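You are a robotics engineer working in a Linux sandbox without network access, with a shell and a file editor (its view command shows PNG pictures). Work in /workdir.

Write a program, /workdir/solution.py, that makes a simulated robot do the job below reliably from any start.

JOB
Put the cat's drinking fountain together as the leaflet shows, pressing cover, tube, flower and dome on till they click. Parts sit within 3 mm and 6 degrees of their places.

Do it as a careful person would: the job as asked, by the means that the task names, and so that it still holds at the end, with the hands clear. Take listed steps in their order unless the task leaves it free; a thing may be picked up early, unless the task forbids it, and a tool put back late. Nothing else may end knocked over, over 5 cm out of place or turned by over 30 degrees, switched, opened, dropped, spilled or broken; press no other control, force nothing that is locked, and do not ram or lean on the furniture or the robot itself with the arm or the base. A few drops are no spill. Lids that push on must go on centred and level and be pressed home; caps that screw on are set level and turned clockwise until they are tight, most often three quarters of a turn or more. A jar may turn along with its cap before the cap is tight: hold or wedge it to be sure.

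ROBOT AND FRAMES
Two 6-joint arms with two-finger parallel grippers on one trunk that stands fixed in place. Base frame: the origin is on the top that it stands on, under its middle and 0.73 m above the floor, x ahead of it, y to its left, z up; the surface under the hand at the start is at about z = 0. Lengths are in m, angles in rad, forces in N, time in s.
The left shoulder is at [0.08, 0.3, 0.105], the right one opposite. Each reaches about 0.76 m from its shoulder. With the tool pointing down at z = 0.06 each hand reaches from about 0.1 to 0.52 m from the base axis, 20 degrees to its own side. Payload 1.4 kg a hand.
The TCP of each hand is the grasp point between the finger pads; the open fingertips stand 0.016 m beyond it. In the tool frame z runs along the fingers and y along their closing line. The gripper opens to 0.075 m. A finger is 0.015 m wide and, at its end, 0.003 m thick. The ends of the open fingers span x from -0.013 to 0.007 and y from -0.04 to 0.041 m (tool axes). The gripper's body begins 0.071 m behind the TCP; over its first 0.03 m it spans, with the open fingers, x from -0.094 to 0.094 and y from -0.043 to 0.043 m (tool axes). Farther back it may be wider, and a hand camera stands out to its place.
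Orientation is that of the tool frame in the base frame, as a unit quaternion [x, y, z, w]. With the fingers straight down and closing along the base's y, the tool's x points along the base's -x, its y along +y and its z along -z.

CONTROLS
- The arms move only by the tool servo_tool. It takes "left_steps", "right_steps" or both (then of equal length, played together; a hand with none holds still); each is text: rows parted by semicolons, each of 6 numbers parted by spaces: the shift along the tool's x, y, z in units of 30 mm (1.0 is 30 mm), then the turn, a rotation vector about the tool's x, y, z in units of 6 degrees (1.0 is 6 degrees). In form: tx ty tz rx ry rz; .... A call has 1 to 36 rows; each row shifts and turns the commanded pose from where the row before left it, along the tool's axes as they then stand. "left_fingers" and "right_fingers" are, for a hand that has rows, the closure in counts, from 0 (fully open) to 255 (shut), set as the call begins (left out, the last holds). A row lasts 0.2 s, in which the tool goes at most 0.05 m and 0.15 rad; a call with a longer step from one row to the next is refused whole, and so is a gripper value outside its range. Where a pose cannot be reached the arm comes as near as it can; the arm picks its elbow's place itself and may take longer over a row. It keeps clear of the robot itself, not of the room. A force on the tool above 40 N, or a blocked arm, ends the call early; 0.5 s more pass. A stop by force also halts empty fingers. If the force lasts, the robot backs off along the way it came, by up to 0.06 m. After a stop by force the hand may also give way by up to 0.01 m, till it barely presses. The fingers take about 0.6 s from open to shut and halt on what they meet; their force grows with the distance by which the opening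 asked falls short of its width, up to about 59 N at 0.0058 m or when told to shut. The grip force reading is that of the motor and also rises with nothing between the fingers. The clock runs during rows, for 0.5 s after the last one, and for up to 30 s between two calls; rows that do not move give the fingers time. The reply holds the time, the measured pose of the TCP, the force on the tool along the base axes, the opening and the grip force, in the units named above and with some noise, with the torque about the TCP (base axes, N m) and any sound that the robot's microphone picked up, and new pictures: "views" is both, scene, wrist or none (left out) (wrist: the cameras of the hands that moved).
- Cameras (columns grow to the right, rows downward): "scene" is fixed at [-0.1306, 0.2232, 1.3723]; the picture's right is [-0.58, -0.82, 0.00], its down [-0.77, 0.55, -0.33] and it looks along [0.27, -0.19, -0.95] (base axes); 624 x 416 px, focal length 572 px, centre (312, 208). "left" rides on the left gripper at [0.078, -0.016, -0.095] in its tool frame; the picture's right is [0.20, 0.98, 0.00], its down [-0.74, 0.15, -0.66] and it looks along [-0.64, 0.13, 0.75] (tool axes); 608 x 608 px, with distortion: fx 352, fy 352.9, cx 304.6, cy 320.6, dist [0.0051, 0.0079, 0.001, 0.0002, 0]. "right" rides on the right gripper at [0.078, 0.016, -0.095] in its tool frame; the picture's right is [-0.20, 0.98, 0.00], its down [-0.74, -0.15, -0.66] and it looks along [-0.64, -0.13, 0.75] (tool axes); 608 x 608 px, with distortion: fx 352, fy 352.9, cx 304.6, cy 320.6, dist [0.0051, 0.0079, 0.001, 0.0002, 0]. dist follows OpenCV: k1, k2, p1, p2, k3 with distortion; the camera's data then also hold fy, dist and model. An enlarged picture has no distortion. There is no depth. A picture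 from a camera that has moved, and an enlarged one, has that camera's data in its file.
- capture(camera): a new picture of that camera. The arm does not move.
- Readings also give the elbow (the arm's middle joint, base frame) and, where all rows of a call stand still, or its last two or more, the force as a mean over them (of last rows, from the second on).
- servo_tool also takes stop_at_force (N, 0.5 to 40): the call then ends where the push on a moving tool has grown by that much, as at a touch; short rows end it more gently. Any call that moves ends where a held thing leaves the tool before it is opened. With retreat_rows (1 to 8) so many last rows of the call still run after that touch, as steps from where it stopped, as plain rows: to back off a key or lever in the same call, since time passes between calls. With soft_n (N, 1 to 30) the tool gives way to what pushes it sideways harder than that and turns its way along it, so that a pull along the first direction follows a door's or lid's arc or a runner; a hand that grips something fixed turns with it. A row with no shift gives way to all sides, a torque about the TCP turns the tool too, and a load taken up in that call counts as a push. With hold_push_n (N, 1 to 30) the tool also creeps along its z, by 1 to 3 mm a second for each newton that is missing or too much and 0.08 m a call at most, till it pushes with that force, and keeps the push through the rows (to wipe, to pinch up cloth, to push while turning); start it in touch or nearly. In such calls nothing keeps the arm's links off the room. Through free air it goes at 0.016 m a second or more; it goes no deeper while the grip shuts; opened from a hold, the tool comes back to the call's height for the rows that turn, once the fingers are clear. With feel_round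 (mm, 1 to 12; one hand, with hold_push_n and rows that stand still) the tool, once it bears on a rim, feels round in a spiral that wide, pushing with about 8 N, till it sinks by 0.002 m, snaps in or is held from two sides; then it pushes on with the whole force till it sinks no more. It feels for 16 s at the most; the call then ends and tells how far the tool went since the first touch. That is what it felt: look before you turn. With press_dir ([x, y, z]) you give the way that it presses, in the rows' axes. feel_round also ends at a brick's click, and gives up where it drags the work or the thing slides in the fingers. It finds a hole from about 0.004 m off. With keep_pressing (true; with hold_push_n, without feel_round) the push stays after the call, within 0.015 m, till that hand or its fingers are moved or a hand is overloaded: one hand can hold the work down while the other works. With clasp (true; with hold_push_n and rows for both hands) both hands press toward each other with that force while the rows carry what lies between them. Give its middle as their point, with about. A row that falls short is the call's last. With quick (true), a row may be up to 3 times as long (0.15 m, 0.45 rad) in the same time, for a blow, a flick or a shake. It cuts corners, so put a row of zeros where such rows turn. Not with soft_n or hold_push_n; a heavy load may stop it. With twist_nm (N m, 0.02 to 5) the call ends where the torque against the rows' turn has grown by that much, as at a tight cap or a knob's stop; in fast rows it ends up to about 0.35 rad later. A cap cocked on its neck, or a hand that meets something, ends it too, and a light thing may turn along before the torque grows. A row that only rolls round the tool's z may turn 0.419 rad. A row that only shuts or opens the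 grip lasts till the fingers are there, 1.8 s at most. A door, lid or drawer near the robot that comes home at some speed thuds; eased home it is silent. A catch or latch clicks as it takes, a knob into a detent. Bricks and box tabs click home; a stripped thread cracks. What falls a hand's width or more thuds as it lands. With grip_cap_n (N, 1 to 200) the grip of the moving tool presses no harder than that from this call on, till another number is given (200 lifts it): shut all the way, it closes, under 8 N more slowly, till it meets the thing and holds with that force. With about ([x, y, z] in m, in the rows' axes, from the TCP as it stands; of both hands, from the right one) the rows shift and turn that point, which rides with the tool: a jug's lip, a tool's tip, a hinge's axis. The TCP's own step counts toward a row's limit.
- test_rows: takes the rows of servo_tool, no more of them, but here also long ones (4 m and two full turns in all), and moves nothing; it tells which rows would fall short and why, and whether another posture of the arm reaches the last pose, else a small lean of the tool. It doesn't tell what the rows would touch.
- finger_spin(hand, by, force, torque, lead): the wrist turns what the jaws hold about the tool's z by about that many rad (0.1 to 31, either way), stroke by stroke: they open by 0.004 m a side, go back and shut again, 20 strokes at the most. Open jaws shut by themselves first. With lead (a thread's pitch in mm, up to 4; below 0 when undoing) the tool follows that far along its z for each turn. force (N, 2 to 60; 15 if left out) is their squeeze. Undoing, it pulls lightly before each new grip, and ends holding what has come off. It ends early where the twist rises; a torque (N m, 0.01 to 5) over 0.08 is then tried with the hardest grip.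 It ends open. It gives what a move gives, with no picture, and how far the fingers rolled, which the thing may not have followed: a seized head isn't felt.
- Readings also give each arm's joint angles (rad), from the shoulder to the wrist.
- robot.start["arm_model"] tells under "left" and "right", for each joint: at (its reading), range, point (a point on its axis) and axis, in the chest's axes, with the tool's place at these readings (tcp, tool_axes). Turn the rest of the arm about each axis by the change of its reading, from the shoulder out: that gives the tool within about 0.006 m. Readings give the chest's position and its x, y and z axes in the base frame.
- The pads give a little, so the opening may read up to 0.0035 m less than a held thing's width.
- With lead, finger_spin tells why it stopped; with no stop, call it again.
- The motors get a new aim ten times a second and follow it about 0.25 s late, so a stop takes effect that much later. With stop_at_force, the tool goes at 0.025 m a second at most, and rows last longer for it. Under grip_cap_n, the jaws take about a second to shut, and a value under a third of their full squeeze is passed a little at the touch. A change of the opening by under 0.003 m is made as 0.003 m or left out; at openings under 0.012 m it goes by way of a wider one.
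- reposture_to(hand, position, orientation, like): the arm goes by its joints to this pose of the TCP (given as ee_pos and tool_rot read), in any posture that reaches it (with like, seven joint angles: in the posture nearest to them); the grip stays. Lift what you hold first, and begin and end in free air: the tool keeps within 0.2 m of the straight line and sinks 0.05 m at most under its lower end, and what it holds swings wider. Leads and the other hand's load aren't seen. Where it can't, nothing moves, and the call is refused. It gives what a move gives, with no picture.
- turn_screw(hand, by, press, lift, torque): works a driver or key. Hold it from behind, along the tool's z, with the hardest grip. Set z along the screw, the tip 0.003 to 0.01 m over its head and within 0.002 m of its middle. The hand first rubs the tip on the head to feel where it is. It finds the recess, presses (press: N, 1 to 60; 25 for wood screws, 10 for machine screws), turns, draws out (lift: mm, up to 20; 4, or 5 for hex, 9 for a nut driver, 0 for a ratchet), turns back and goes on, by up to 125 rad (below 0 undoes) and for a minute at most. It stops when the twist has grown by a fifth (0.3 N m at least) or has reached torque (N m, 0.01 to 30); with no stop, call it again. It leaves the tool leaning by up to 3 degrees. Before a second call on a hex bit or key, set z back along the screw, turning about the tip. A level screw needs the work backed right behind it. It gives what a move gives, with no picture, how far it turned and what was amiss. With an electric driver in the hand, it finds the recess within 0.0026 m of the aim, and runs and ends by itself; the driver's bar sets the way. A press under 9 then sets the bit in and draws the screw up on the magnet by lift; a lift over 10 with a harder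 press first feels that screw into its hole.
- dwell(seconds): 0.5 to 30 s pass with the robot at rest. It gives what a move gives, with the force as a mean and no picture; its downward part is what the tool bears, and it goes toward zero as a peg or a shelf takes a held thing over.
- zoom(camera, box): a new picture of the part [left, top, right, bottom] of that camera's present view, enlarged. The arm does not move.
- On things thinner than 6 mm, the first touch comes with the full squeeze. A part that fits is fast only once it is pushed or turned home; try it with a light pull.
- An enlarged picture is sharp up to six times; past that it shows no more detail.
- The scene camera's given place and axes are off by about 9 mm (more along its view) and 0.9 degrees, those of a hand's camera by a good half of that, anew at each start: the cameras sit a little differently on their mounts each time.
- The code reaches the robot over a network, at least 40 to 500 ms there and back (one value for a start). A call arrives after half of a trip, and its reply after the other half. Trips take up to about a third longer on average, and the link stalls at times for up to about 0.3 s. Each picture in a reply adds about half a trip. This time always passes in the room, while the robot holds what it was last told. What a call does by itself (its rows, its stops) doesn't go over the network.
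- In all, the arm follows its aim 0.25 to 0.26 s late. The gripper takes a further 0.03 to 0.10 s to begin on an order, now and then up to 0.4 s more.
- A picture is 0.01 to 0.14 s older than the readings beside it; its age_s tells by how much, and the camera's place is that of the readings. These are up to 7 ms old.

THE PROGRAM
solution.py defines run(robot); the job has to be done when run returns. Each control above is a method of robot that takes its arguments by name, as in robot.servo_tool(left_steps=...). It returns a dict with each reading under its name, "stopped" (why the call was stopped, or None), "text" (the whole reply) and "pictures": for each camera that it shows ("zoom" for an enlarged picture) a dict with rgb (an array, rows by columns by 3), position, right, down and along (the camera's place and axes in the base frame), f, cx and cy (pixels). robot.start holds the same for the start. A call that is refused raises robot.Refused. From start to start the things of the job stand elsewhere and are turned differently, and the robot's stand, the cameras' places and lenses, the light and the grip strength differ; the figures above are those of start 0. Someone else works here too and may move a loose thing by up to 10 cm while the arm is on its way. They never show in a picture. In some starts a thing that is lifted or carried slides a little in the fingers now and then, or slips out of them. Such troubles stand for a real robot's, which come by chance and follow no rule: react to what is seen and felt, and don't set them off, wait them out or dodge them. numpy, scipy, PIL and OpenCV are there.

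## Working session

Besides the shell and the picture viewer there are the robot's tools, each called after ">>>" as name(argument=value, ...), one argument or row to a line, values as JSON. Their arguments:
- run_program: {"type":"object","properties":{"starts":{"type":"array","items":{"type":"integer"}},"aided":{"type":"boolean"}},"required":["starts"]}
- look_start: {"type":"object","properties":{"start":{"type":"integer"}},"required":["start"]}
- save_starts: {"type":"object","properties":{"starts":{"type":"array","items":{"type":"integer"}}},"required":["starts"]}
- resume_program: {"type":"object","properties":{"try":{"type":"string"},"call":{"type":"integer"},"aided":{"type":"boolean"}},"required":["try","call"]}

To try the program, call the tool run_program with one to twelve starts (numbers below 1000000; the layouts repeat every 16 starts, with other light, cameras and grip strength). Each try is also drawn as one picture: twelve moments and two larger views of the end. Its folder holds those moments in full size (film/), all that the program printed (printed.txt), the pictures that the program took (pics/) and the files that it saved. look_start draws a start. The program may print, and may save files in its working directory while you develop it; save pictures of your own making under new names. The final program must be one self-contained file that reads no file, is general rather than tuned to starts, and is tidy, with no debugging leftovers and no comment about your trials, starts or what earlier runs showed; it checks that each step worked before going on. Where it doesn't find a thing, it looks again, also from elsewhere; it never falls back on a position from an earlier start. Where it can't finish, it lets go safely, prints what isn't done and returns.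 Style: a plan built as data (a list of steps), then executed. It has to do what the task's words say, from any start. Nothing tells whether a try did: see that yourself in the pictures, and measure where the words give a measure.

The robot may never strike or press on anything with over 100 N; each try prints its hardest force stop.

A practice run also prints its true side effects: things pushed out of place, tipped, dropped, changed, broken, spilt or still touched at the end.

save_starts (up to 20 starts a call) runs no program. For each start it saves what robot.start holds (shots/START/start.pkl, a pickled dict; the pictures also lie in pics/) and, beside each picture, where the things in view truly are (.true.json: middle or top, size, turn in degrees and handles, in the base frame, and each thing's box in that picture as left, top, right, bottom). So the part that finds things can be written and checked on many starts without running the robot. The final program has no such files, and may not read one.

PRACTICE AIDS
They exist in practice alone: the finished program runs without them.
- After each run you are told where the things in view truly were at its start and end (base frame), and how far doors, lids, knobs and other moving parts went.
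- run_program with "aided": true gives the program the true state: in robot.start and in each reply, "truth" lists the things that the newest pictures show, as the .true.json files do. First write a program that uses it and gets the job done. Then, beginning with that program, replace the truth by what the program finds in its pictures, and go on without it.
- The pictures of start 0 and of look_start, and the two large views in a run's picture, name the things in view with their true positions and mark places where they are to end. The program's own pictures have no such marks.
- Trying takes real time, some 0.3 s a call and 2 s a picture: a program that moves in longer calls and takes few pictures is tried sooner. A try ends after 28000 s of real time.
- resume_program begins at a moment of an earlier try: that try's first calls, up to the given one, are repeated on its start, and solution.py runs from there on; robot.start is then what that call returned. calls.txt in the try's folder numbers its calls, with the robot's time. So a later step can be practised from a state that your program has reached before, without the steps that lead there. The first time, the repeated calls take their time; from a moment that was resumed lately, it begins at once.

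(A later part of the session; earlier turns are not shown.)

```bash
cd /workdir && wc -l src/* dev/rec.py && ls runs | tail -20 && nproc && free -m
```

```text
    82 src/00_head.py
   150 src/10_shape.py
    48 src/15_parts.py
   142 src/20_view.py
   115 src/25_fit.py
   390 src/30_arm.py
   185 src/40_find.py
   169 src/45_room.py
   110 src/50_space.py
   174 src/55_scout.py
   245 src/60_handle.py
   365 src/70_build.py
    96 dev/rec.py
  2271 total
023_start1
024_start1
025_start1
026_start1
027_start1
028_start1
029_start1
030_start1
031_start1
032_start1
033_start1
034_start1
035_start100
035_start101
035_start102
035_start96
035_start98
035_start99
036_start101
037_start101
2
               total        used        free      shared  buff/cache   available
Mem:            3984         338        3653          13         213        3646
Swap:              0           0           0
```

```bash
cd /workdir && cat src/00_head.py src/10_shape.py src/15_parts.py src/20_view.py
```

```text
"""Puts the cat's drinking fountain together, part by part, as its leaflet shows.

The parts are found and measured in the hand cameras' pictures by fitting edge models
to them. Each part is picked up, measured again in the fingers, lined up over its seat,
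set or pressed down and then checked. Lengths are in metres unless marked as mm.
"""
from contextlib import suppress
from dataclasses import dataclass
from functools import cached_property, lru_cache
from itertools import islice

import cv2
import numpy as np
from scipy.ndimage import median_filter
from scipy.optimize import least_squares
from scipy.sparse.csgraph import dijkstra
from scipy.spatial import ConvexHull, cKDTree
from scipy.spatial.transform import Rotation

MM = 0.001
DEG = np.pi / 180
X, Y, Z = np.eye(3)


# ---------------------------------------------------------------- poses

def turn(vector):
    return cv2.Rodrigues(np.asarray(vector, float))[0]


def turn_vector(rotation):
    return Rotation.from_matrix(rotation).as_rotvec()


def frame(position=(0, 0, 0), rotation=np.eye(3)):
    pose = np.eye(4)
    pose[:3, :3], pose[:3, 3] = rotation, position
    return pose


def inverse(pose):
    return frame(-pose[:3, :3].T @ pose[:3, 3], pose[:3, :3].T)


def carry(pose, points):
    return np.asarray(points) @ pose[:3, :3].T + pose[:3, 3]


def unit(vector):
    return vector / (np.linalg.norm(vector, axis=-1, keepdims=True) + 1e-12)


def angle(a, b):
    return np.arctan2(np.linalg.norm(np.cross(a, b)), np.dot(a, b))


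def swing(a, b):
    """The shortest rotation that takes direction a to direction b."""
    return turn(unit(np.cross(a, b)) * angle(a, b))


def nudged(pose, step):
    """The pose shifted by step[:3] and turned in place by step[3:], in the outer axes."""
    return frame(pose[:3, 3] + step[:3], turn(step[3:]) @ pose[:3, :3])


def shifted(pose, shift):
    return frame(pose[:3, 3] + shift, pose[:3, :3])


def between(a, b):
    """The step that nudges pose a to pose b."""
    return np.r_[b[:3, 3] - a[:3, 3], turn_vector(b[:3, :3] @ a[:3, :3].T)]


def blend(a, b, share):
    return nudged(a, between(a, b) * share)


def polar(radius, angles):
    return np.stack([radius * np.cos(angles), radius * np.sin(angles)], -1)


# ---------------------------------------------------------------- shapes of things

def along(line, spacing):
    """Evenly spaced points of a chain of straight pieces, each followed by its tangent."""
    pieces = np.diff(line, axis=0)
    ends = np.r_[0, np.cumsum(np.linalg.norm(pieces, axis=1))]
    count = max(2, int(ends[-1] / spacing))
    at = (np.arange(count) + 0.5) / count * ends[-1]
    piece = np.searchsorted(ends, at) - 1
    tangents = unit(pieces)[piece]
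    return np.c_[line[piece] + tangents * (at - ends[piece])[:, None], tangents]


def around(radius, z, spacing):
    """Evenly spaced points of a level circle, each followed by its tangent."""
    a = np.linspace(0, 2 * np.pi, max(24, int(2 * np.pi * radius / spacing)), endpoint=False)
    return np.c_[polar(radius, a), 0 * a + z, polar(1, a + np.pi / 2), 0 * a]


class Raster:
    """A filled polygon (mm), a little shrunk, for quick inside tests."""
    CELL = 0.2

    def __init__(self, polygon):
        self.low = polygon.min(0) - 1
        size = ((polygon.max(0) + 1 - self.low) / self.CELL).astype(int) + 1
        cells = np.zeros(size[::-1], np.uint8)
        cv2.fillPoly(cells, [np.round((polygon - self.low) / self.CELL).astype(np.int32)], 1)
        self.cells = cv2.erode(cells, np.ones((5, 5), np.uint8)).astype(bool)

    def holds(self, a, b):
        column = np.clip((a - self.low[0]) / self.CELL + 0.5, 0, self.cells.shape[1] - 1)
        row = np.clip((b - self.low[1]) / self.CELL + 0.5, 0, self.cells.shape[0] - 1)
        return self.cells[row.astype(int), column.astype(int)]


class Shape:
    """A rigid thing, given in mm, with its origin under its middle and z up.

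    profile: closed outline (radius, z) of the turned body; faint: the indices of its corners
    that show no edge; slabs: upright prisms (polygon, bottom, top); marks: further lines;
    fold: how often the shape repeats in a full turn (0: it is round).
    """

    def __init__(self, profile=(), faint=(), slabs=(), marks=(), fold=0, either_end=False):
        self.fold = fold
        self.profile = np.array(profile, float).reshape(-1, 2)
        self.rings = [p for i, p in enumerate(self.profile) if p[0] > 0 and i not in faint]
        self.body = None
        if len(self.profile):
            self.body = Raster(np.where(self.profile == 0, [-1, 0], self.profile))
        self.slabs = [(Raster(np.array(p, float)), low, top) for p, low, top in slabs]
        self.lines = [np.array(mark, float) for mark in marks]
        for polygon, low, top in slabs:
            loop = np.vstack([polygon, polygon[:1]])
            self.lines += [np.c_[loop, np.full(len(loop), z)] for z in (low, top)]
            sides = unit(np.diff(loop, axis=0))
            sharp = np.sum(sides * np.roll(sides, 1, 0), 1) < 0.5
            self.lines += [np.array([[*p, low], [*p, top]]) for p in loop[:-1][sharp]]
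        corners = [around(r, z, 100)[:, :3] for r, z in self.profile] + self.lines
        self.corners = np.vstack(corners) * MM
        self.radius = np.linalg.norm(self.corners[:, :2], axis=1).max()
        self.height = self.corners[:, 2].max()
        self.flips = [np.eye(4)] + [frame(self.height * Z, turn(np.pi * X))] * either_end
        self.spacing = np.clip(self.radius / MM / 22, 0.7, 6)
        self.fixed_edges = np.vstack([along(line, self.spacing) for line in self.lines]
                                     + [around(r, z, self.spacing) for r, z in self.rings])
        self.skin = self._skin(min(3.0, 2 * self.spacing)) * MM

    def _skin(self, spacing):
        """Points all over its surface."""
        points = [self.fixed_edges[:, :3]]
        if self.body:
            outline = along(np.vstack([self.profile, self.profile[:1]]), spacing)
            points += [around(r, z, spacing)[:, :3] for r, z in outline[:, :2]]
        for raster, low, top in self.slabs:
            cells = np.argwhere(raster.cells[::15, ::15])[:, ::-1] * 15 * raster.CELL + raster.low
            points += [np.c_[cells, np.full(len(cells), z)] for z in (low, top)]
        return np.vstack(points)

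    def edges(self, eye):
        """Points and tangents of all edges and of the outlines as seen from eye."""
        eye = eye / MM
        edges = [self.fixed_edges]
        for (r0, z0), (r1, z1) in zip(self.profile, np.roll(self.profile, -1, 0)):
            if z1 - z0 < 1.4 or r0 == 0:
                continue
            cosine = (r0 + (r1 - r0) / (z1 - z0) * (eye[2] - z0)) / (np.hypot(*eye[:2]) + 1e-9)
            if abs(cosine) < 1:
                for a in np.arctan2(eye[1], eye[0]) + np.arccos(cosine) * np.array([-1, 1]):
                    side = np.array([[*polar(r0, a), z0], [*polar(r1, a), z1]])
                    edges.append(along(side, self.spacing))
        edges = np.vstack(edges)
        return edges[:, :3] * MM, edges[:, 3:]

    def holds(self, points):
        x, y, z = np.moveaxis(points / MM, -1, 0)
        inside = self.body.holds(np.hypot(x, y), z) if self.body else np.zeros(x.shape, bool)
        for raster, low, top in self.slabs:
            level = (z > low + 0.2) & (z < top - 0.2)
            inside[level] |= raster.holds(x[level], y[level])
        return inside

    def hides(self, points, eye):
        """Which of the points lie behind this shape as seen from eye (all in its own frame)."""
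        rays = eye - points
        with np.errstate(divide="ignore", invalid="ignore"):
            a = (self.corners.min(0) - points) / rays
            b = (self.corners.max(0) - points) / rays
        first = np.clip(np.nanmax(np.minimum(a, b), 1), 0, 1)
        last = np.clip(np.nanmin(np.maximum(a, b), 1), 0, 1)
        near = last > first
        shares = first[near, None] + (last - first)[near, None] * np.linspace(0, 1, 64)
        hidden = np.zeros(len(points), bool)
        hidden[near] = self.holds(points[near, None] + shares[..., None] * rays[near, None]).any(1)
        return hidden



class Block:
    """A convex body, given by its corners in mm."""

    def __init__(self, corners):
        self.hull = ConvexHull(np.array(corners) * MM)
        self.faces = np.unique(self.hull.equations.round(6), axis=0)

    def distance(self, points):
        return (points @ self.faces[:, :3].T + self.faces[:, 3]).max(-1)

    def skin(self, spacing):
        """Points all over its surface."""
        points = []
        for corners in self.hull.points[self.hull.simplices]:
            n = int(np.ptp(corners, axis=0).max() / spacing) + 1
            shares = np.array([(i, j, n - i - j) for i in range(n + 1) for j in range(n + 1 - i)])
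            points.append(shares @ corners / n)
        points = np.vstack([self.hull.points, *points])
        return points[np.unique(np.round(points / spacing), axis=0, return_index=True)[1]]

    def hides(self, points, eye):
        outside = points @ self.faces[:, :3].T + self.faces[:, 3]
        change = (eye - points) @ self.faces[:, :3].T
        shares = -outside / np.where(np.abs(change) < 1e-12, 1e-12, change)
        first = np.where(change < 0, shares, 0).max(1, initial=0)
        return first < np.where(change >= 0, shares, 1).min(1, initial=1)


def box(xs, ys, zs):
    return Block([(x, y, z) for x in xs for y in ys for z in zs])

def spun(polygon, count, first=0.0):
    """Copies of a flat polygon, turned evenly about the origin."""
    return [np.array(polygon) @ turn(Z * (first + 2 * np.pi * k / count))[:2, :2].T
            for k in range(count)]


def bar(start, end, width):
    return [(start, -width / 2), (end, -width / 2), (end, width / 2), (start, width / 2)]


def arc(radius, least_x, count):
    return polar(radius, np.linspace(-1, 1, count) * np.arccos(least_x / radius))


PETAL = [(11, -4.9), (22, -10.45), (31, -9.4), (37, -4), (37, 4), (31, 9.4), (22, 10.45), (11, 4.9)]
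FILTER_OFFSET = 37.0        # from the fountain's axis to the middle of a filter
HALF_RING = np.vstack([arc(70.5, 3.7, 25), arc(21.8, 3.7, 13)[::-1]]) - [FILTER_OFFSET, 0]

BOARD_TOP = 9 * MM

SHAPES = {
    "board": Shape(slabs=[(bar(-165, 165, 740), 0, 9)], fold=2),
    "holder": Shape([(5.3, 0), (13, 0), (13, 8), (6.3, 8), (5.3, 7)], faint=(0, 4)),
    "peg": Shape([(0, 0), (4.3, 0), (4.3, 12.5), (3.5, 14), (0, 14)], faint=(2,)),
    "basin": Shape([(0, 0), (89, 0), (90, 2), (90, 76), (85.8, 76), (85, 61.7), (78.7, 61.7),
                    (78, 13), (74.5, 9), (26.2, 8.5), (26.2, 14.5), (22.2, 14.5), (22.2, 8.5), (0, 8.5)],
                   faint=(2, 7, 8)),
    "pump": Shape([(0, 0), (21, 1.4), (21, 26), (12.5, 26), (12.5, 29), (10.2, 29), (10.2, 26),
                   (7.1, 26), (5.55, 24.5), (5.55, 11), (0, 11)], faint=(7, 9)),
    "impeller": Shape([(0, 0), (4.3, 0), (5.15, 0.6), (5.15, 14.1), (9, 14.1), (9, 15.65),
                       (3, 15.65), (3, 24.25), (0, 24.25)], faint=(3, 6),
                      slabs=[(vane, 15.65, 23.6) for vane in spun(bar(3, 8.95, 1.25), 6)], fold=6),
    "cover": Shape([(0, 0), (16.5, 0), (16.5, 13), (15.5, 14), (5, 14), (5, 22.5), (4, 24),
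                    (2.9, 24), (0, 24)], faint=(5,)),
    "foam ring": Shape([(23, 0), (29, 0), (29, 19), (21.6, 19), (21.6, 1.4)], faint=(0,)),
    "tube": Shape([(5.5, 0), (8, 0), (8, 58), (5.5, 58)], either_end=True),
    "dish": Shape([(9.4, 0), (74, 0), (74, 12), (83.5, 12), (83.5, 14), (73, 14), (72, 3.5),
                   (19, 3.5), (19, 25), (9.4, 25)],
                  slabs=[(wall, 3.5, 12) for wall in spun(bar(19, 72, 3), 2, 90 * DEG)], fold=2),
    "filter": Shape(slabs=[(HALF_RING, 0, 8.6), (bar(6.1, 9.9, 24), 8.6, 20)], fold=1),
    "plate": Shape([(9.25, 7), (82, 7), (82, 0), (84, 0), (84, 7), (90, 7), (90, 10), (17, 10),
                    (17, 24), (9.25, 24)]),
    "flower": Shape([(8.3, 0), (12, 0), (12, 26), (4.95, 26), (4.95, 8), (8.3, 8)], faint=(4, 5),
                    slabs=[(petal, 8.5, 10.5) for petal in spun(PETAL, 6)], fold=6),
    "dome": Shape([(0, 0), (16, 0), (16, 9), (15.4, 10.8), (12.8, 13.6), (7, 17), (0, 18)],
                  faint=(2, 4, 5)),
}

# ---------------------------------------------------------------- pictures and model fitting

class Camera:
    """A pinhole camera at a pose, with the bodies that stand in its way."""

    def __init__(self, picture):
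        self.f = float(picture["f"])
        self.centre = np.array([picture["cx"], picture["cy"]]) - 0.5
        self.size = np.array(np.shape(picture["rgb"])[1::-1])
        self.pose, self.blockers = np.eye(4), []

    @property
    def eye(self):
        return self.pose[:3, 3]

    def project(self, points):
        local = (points - self.eye) @ self.pose[:3, :3]
        return self.centre + self.f * local[..., :2] / np.maximum(local[..., 2:], 0.01)

    def rays(self, pixels):
        flat = (np.asarray(pixels) - self.centre) / self.f
        return np.concatenate([flat, np.ones_like(flat[..., :1])], -1) @ self.pose[:3, :3].T

    def contains(self, pixels, margin=4):
        return np.all((pixels > margin) & (pixels < self.size - 1 - margin), -1)

    def hidden(self, points, others=()):
        hidden = ~self.contains(self.project(points))
        for shape, pose in [*others, *self.blockers]:
            back = inverse(pose)
            hidden[~hidden] = shape.hides(carry(back, points[~hidden]), carry(back, self.eye))
        return hidden

    def visible_edges(self, shape, pose, others=()):
        """The edge points and tangents of a shape, in its own frame, that are in plain view."""
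        points, tangents = shape.edges(carry(inverse(pose), self.eye))
        seen = ~self.hidden(carry(pose, points), [(shape, pose), *others])
        return points[seen], tangents[seen]

    def share_seen(self, shape, pose, others):
        """How much of what a shape turns toward the camera is not hidden by anything else."""
        points = shape.edges(carry(inverse(pose), self.eye))[0]
        points = points[::len(points) // 90 + 1]
        points = carry(pose, points[~shape.hides(points, carry(inverse(pose), self.eye))])
        return np.mean(~self.hidden(points, [other for other in others if other[0] is not shape]))

    def edge_normals(self, points, tangents):
        along = self.project(points + tangents * 1e-4) - self.project(points)
        return unit(along[..., ::-1] * [-1, 1])


class View(Camera):
    """One picture, and the edges that it shows."""
    BINS = 8

    def __init__(self, picture):
        super().__init__(picture)
        self.rgb = np.asarray(picture["rgb"], np.uint8)
        if "dist" in picture:
            lens, ideal = np.eye(3), np.diag([self.f, self.f, 1.0])
            lens[0, 0], lens[1, 1] = self.f, picture.get("fy", self.f)
            lens[:2, 2] = ideal[:2, 2] = self.centre
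            maps = cv2.initUndistortRectifyMap(lens, np.asarray(picture["dist"], float), None,
                                               ideal, tuple(map(int, self.size)), cv2.CV_32FC1)
            self.rgb = cv2.remap(self.rgb, *maps, cv2.INTER_CUBIC, borderMode=cv2.BORDER_REPLICATE)
        self._find_edges(0.8 if "dist" in picture else 1.2)

    def _find_edges(self, blur):
        image = cv2.GaussianBlur(self.rgb.astype(np.float32), (0, 0), blur)
        grey = image.mean(2)
        layers = np.dstack([grey, 0.5 * (image[..., 0] - image[..., 2])])
        gx, gy = (cv2.Scharr(layers, cv2.CV_32F, *d, scale=1 / 32) for d in ((1, 0), (0, 1)))
        xx, yy, xy = (gx * gx).sum(2), (gy * gy).sum(2), (gx * gy).sum(2)
        strength = np.sqrt(xx + yy)
        heading = 0.5 * np.arctan2(2 * xy, xx - yy)
        relative = strength / np.sqrt(cv2.GaussianBlur(grey, (0, 0), 3) + 10)
        level = 100 * relative / (np.percentile(relative[grey < 250], 30) + 0.002)
        level = np.minimum(level, 30000)
        found = cv2.Canny((level * np.cos(heading)).astype(np.int16),
                          (level * np.sin(heading)).astype(np.int16), 330, 600, L2gradient=True)
        found[:3], found[-3:], found[:, :3], found[:, -3:] = 0, 0, 0, 0
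        rows, columns = np.nonzero(found)
        self.headings = heading[rows, columns]
        normals = polar(1, self.headings)
        pixels = np.c_[columns, rows].astype(np.float32)
        before, low, middle, high, after = (sample(strength, pixels + k * normals)
                                            for k in (-2.7 * blur, -1, 0, 1, 2.7 * blur))
        peak = np.clip(0.5 * (high - low) / np.maximum(2 * middle - low - high, 1e-6), -0.7, 0.7)
        crisp = np.minimum(before, after) < 0.42 * middle
        self.edge_points = (pixels + peak[:, None] * normals)[crisp]
        self.headings = self.headings[crisp]
        self.contrasts = relative[rows, columns][crisp]
        faintness = np.maximum(-np.log2(self.contrasts), 0) * blur
        self.edge_tree = cKDTree(np.c_[self.edge_points, polar(3, 2 * self.headings), faintness])

    @cached_property
    def gaps(self):
        """For each direction, every pixel's distance (in quarters) to the next edge that runs so."""
        gaps = np.empty((self.BINS, *self.size[::-1]), np.uint8)
        for k in range(self.BINS):
            alike = np.cos(2 * (self.headings - k * np.pi / self.BINS)) > np.cos(48 * DEG)
            alike &= self.contrasts > 0.25
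            empty = np.ones(self.size[::-1], np.uint8)
            columns, rows = np.round(self.edge_points[alike]).astype(int).T
            empty[rows, columns] = 0
            gaps[k] = np.minimum(4 * cv2.distanceTransform(empty, cv2.DIST_L2, 3) + 0.5, 255)
        return gaps

    @cached_property
    def free(self):
        """For each pixel: 0 where the hand hides the room, rising to 1 well inside the rest."""
        columns, rows = (np.arange(0, size, 8) + 3.5 for size in self.size)
        pixels = np.stack(np.meshgrid(columns, rows), -1).reshape(-1, 2)
        seen = ~self.hidden(self.eye + 0.3 * self.rays(pixels)).reshape(len(rows), len(columns))
        inside = cv2.distanceTransform(seen.astype(np.uint8), cv2.DIST_L2, 3)
        return cv2.resize(np.clip(inside / 4 - 0.3, 0, 1), tuple(map(int, self.size))) ** 3

    def match(self, points, tangents):
        """For edge points in the room: the offset (px) to the nearest like edge in the picture,
        the distance to it, and how the offset changes as the point moves."""
        pixels, normals = self.project(points), self.edge_normals(points, tangents)
        headings = np.arctan2(normals[:, 1], normals[:, 0])
        _, nearest = self.edge_tree.query(np.c_[pixels, polar(3, 2 * headings), 0 * headings])
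        apart = self.edge_points[nearest] - pixels
        offsets = np.sum(apart * normals, 1)
        aside = np.abs(apart[:, 0] * normals[:, 1] - apart[:, 1] * normals[:, 0])
        distance = np.hypot(offsets, np.maximum(aside - 1.5, 0))
        distance = np.hypot(distance, np.maximum(1.8 - 6 * self.contrasts[nearest], 0))
        distance[np.cos(2 * (self.headings[nearest] - headings)) < 0.6] += 50
        depth = (points - self.eye) @ self.pose[:3, 2]
        slope = np.c_[self.f * normals, -np.sum((pixels - self.centre) * normals, 1)]
        return offsets, distance, slope / depth[:, None] @ self.pose[:3, :3].T


def sample(image, pixels):
    """Interpolated values of an image at the given (column, row) places."""
    count = len(pixels)
    padded = np.resize(np.asarray(pixels, np.float32), (count // 1000 + 1, 1000, 2))
    values = cv2.remap(image, padded, None, cv2.INTER_LINEAR, borderMode=cv2.BORDER_REPLICATE)
    return values.reshape(-1, *image.shape[2:])[:count]
```

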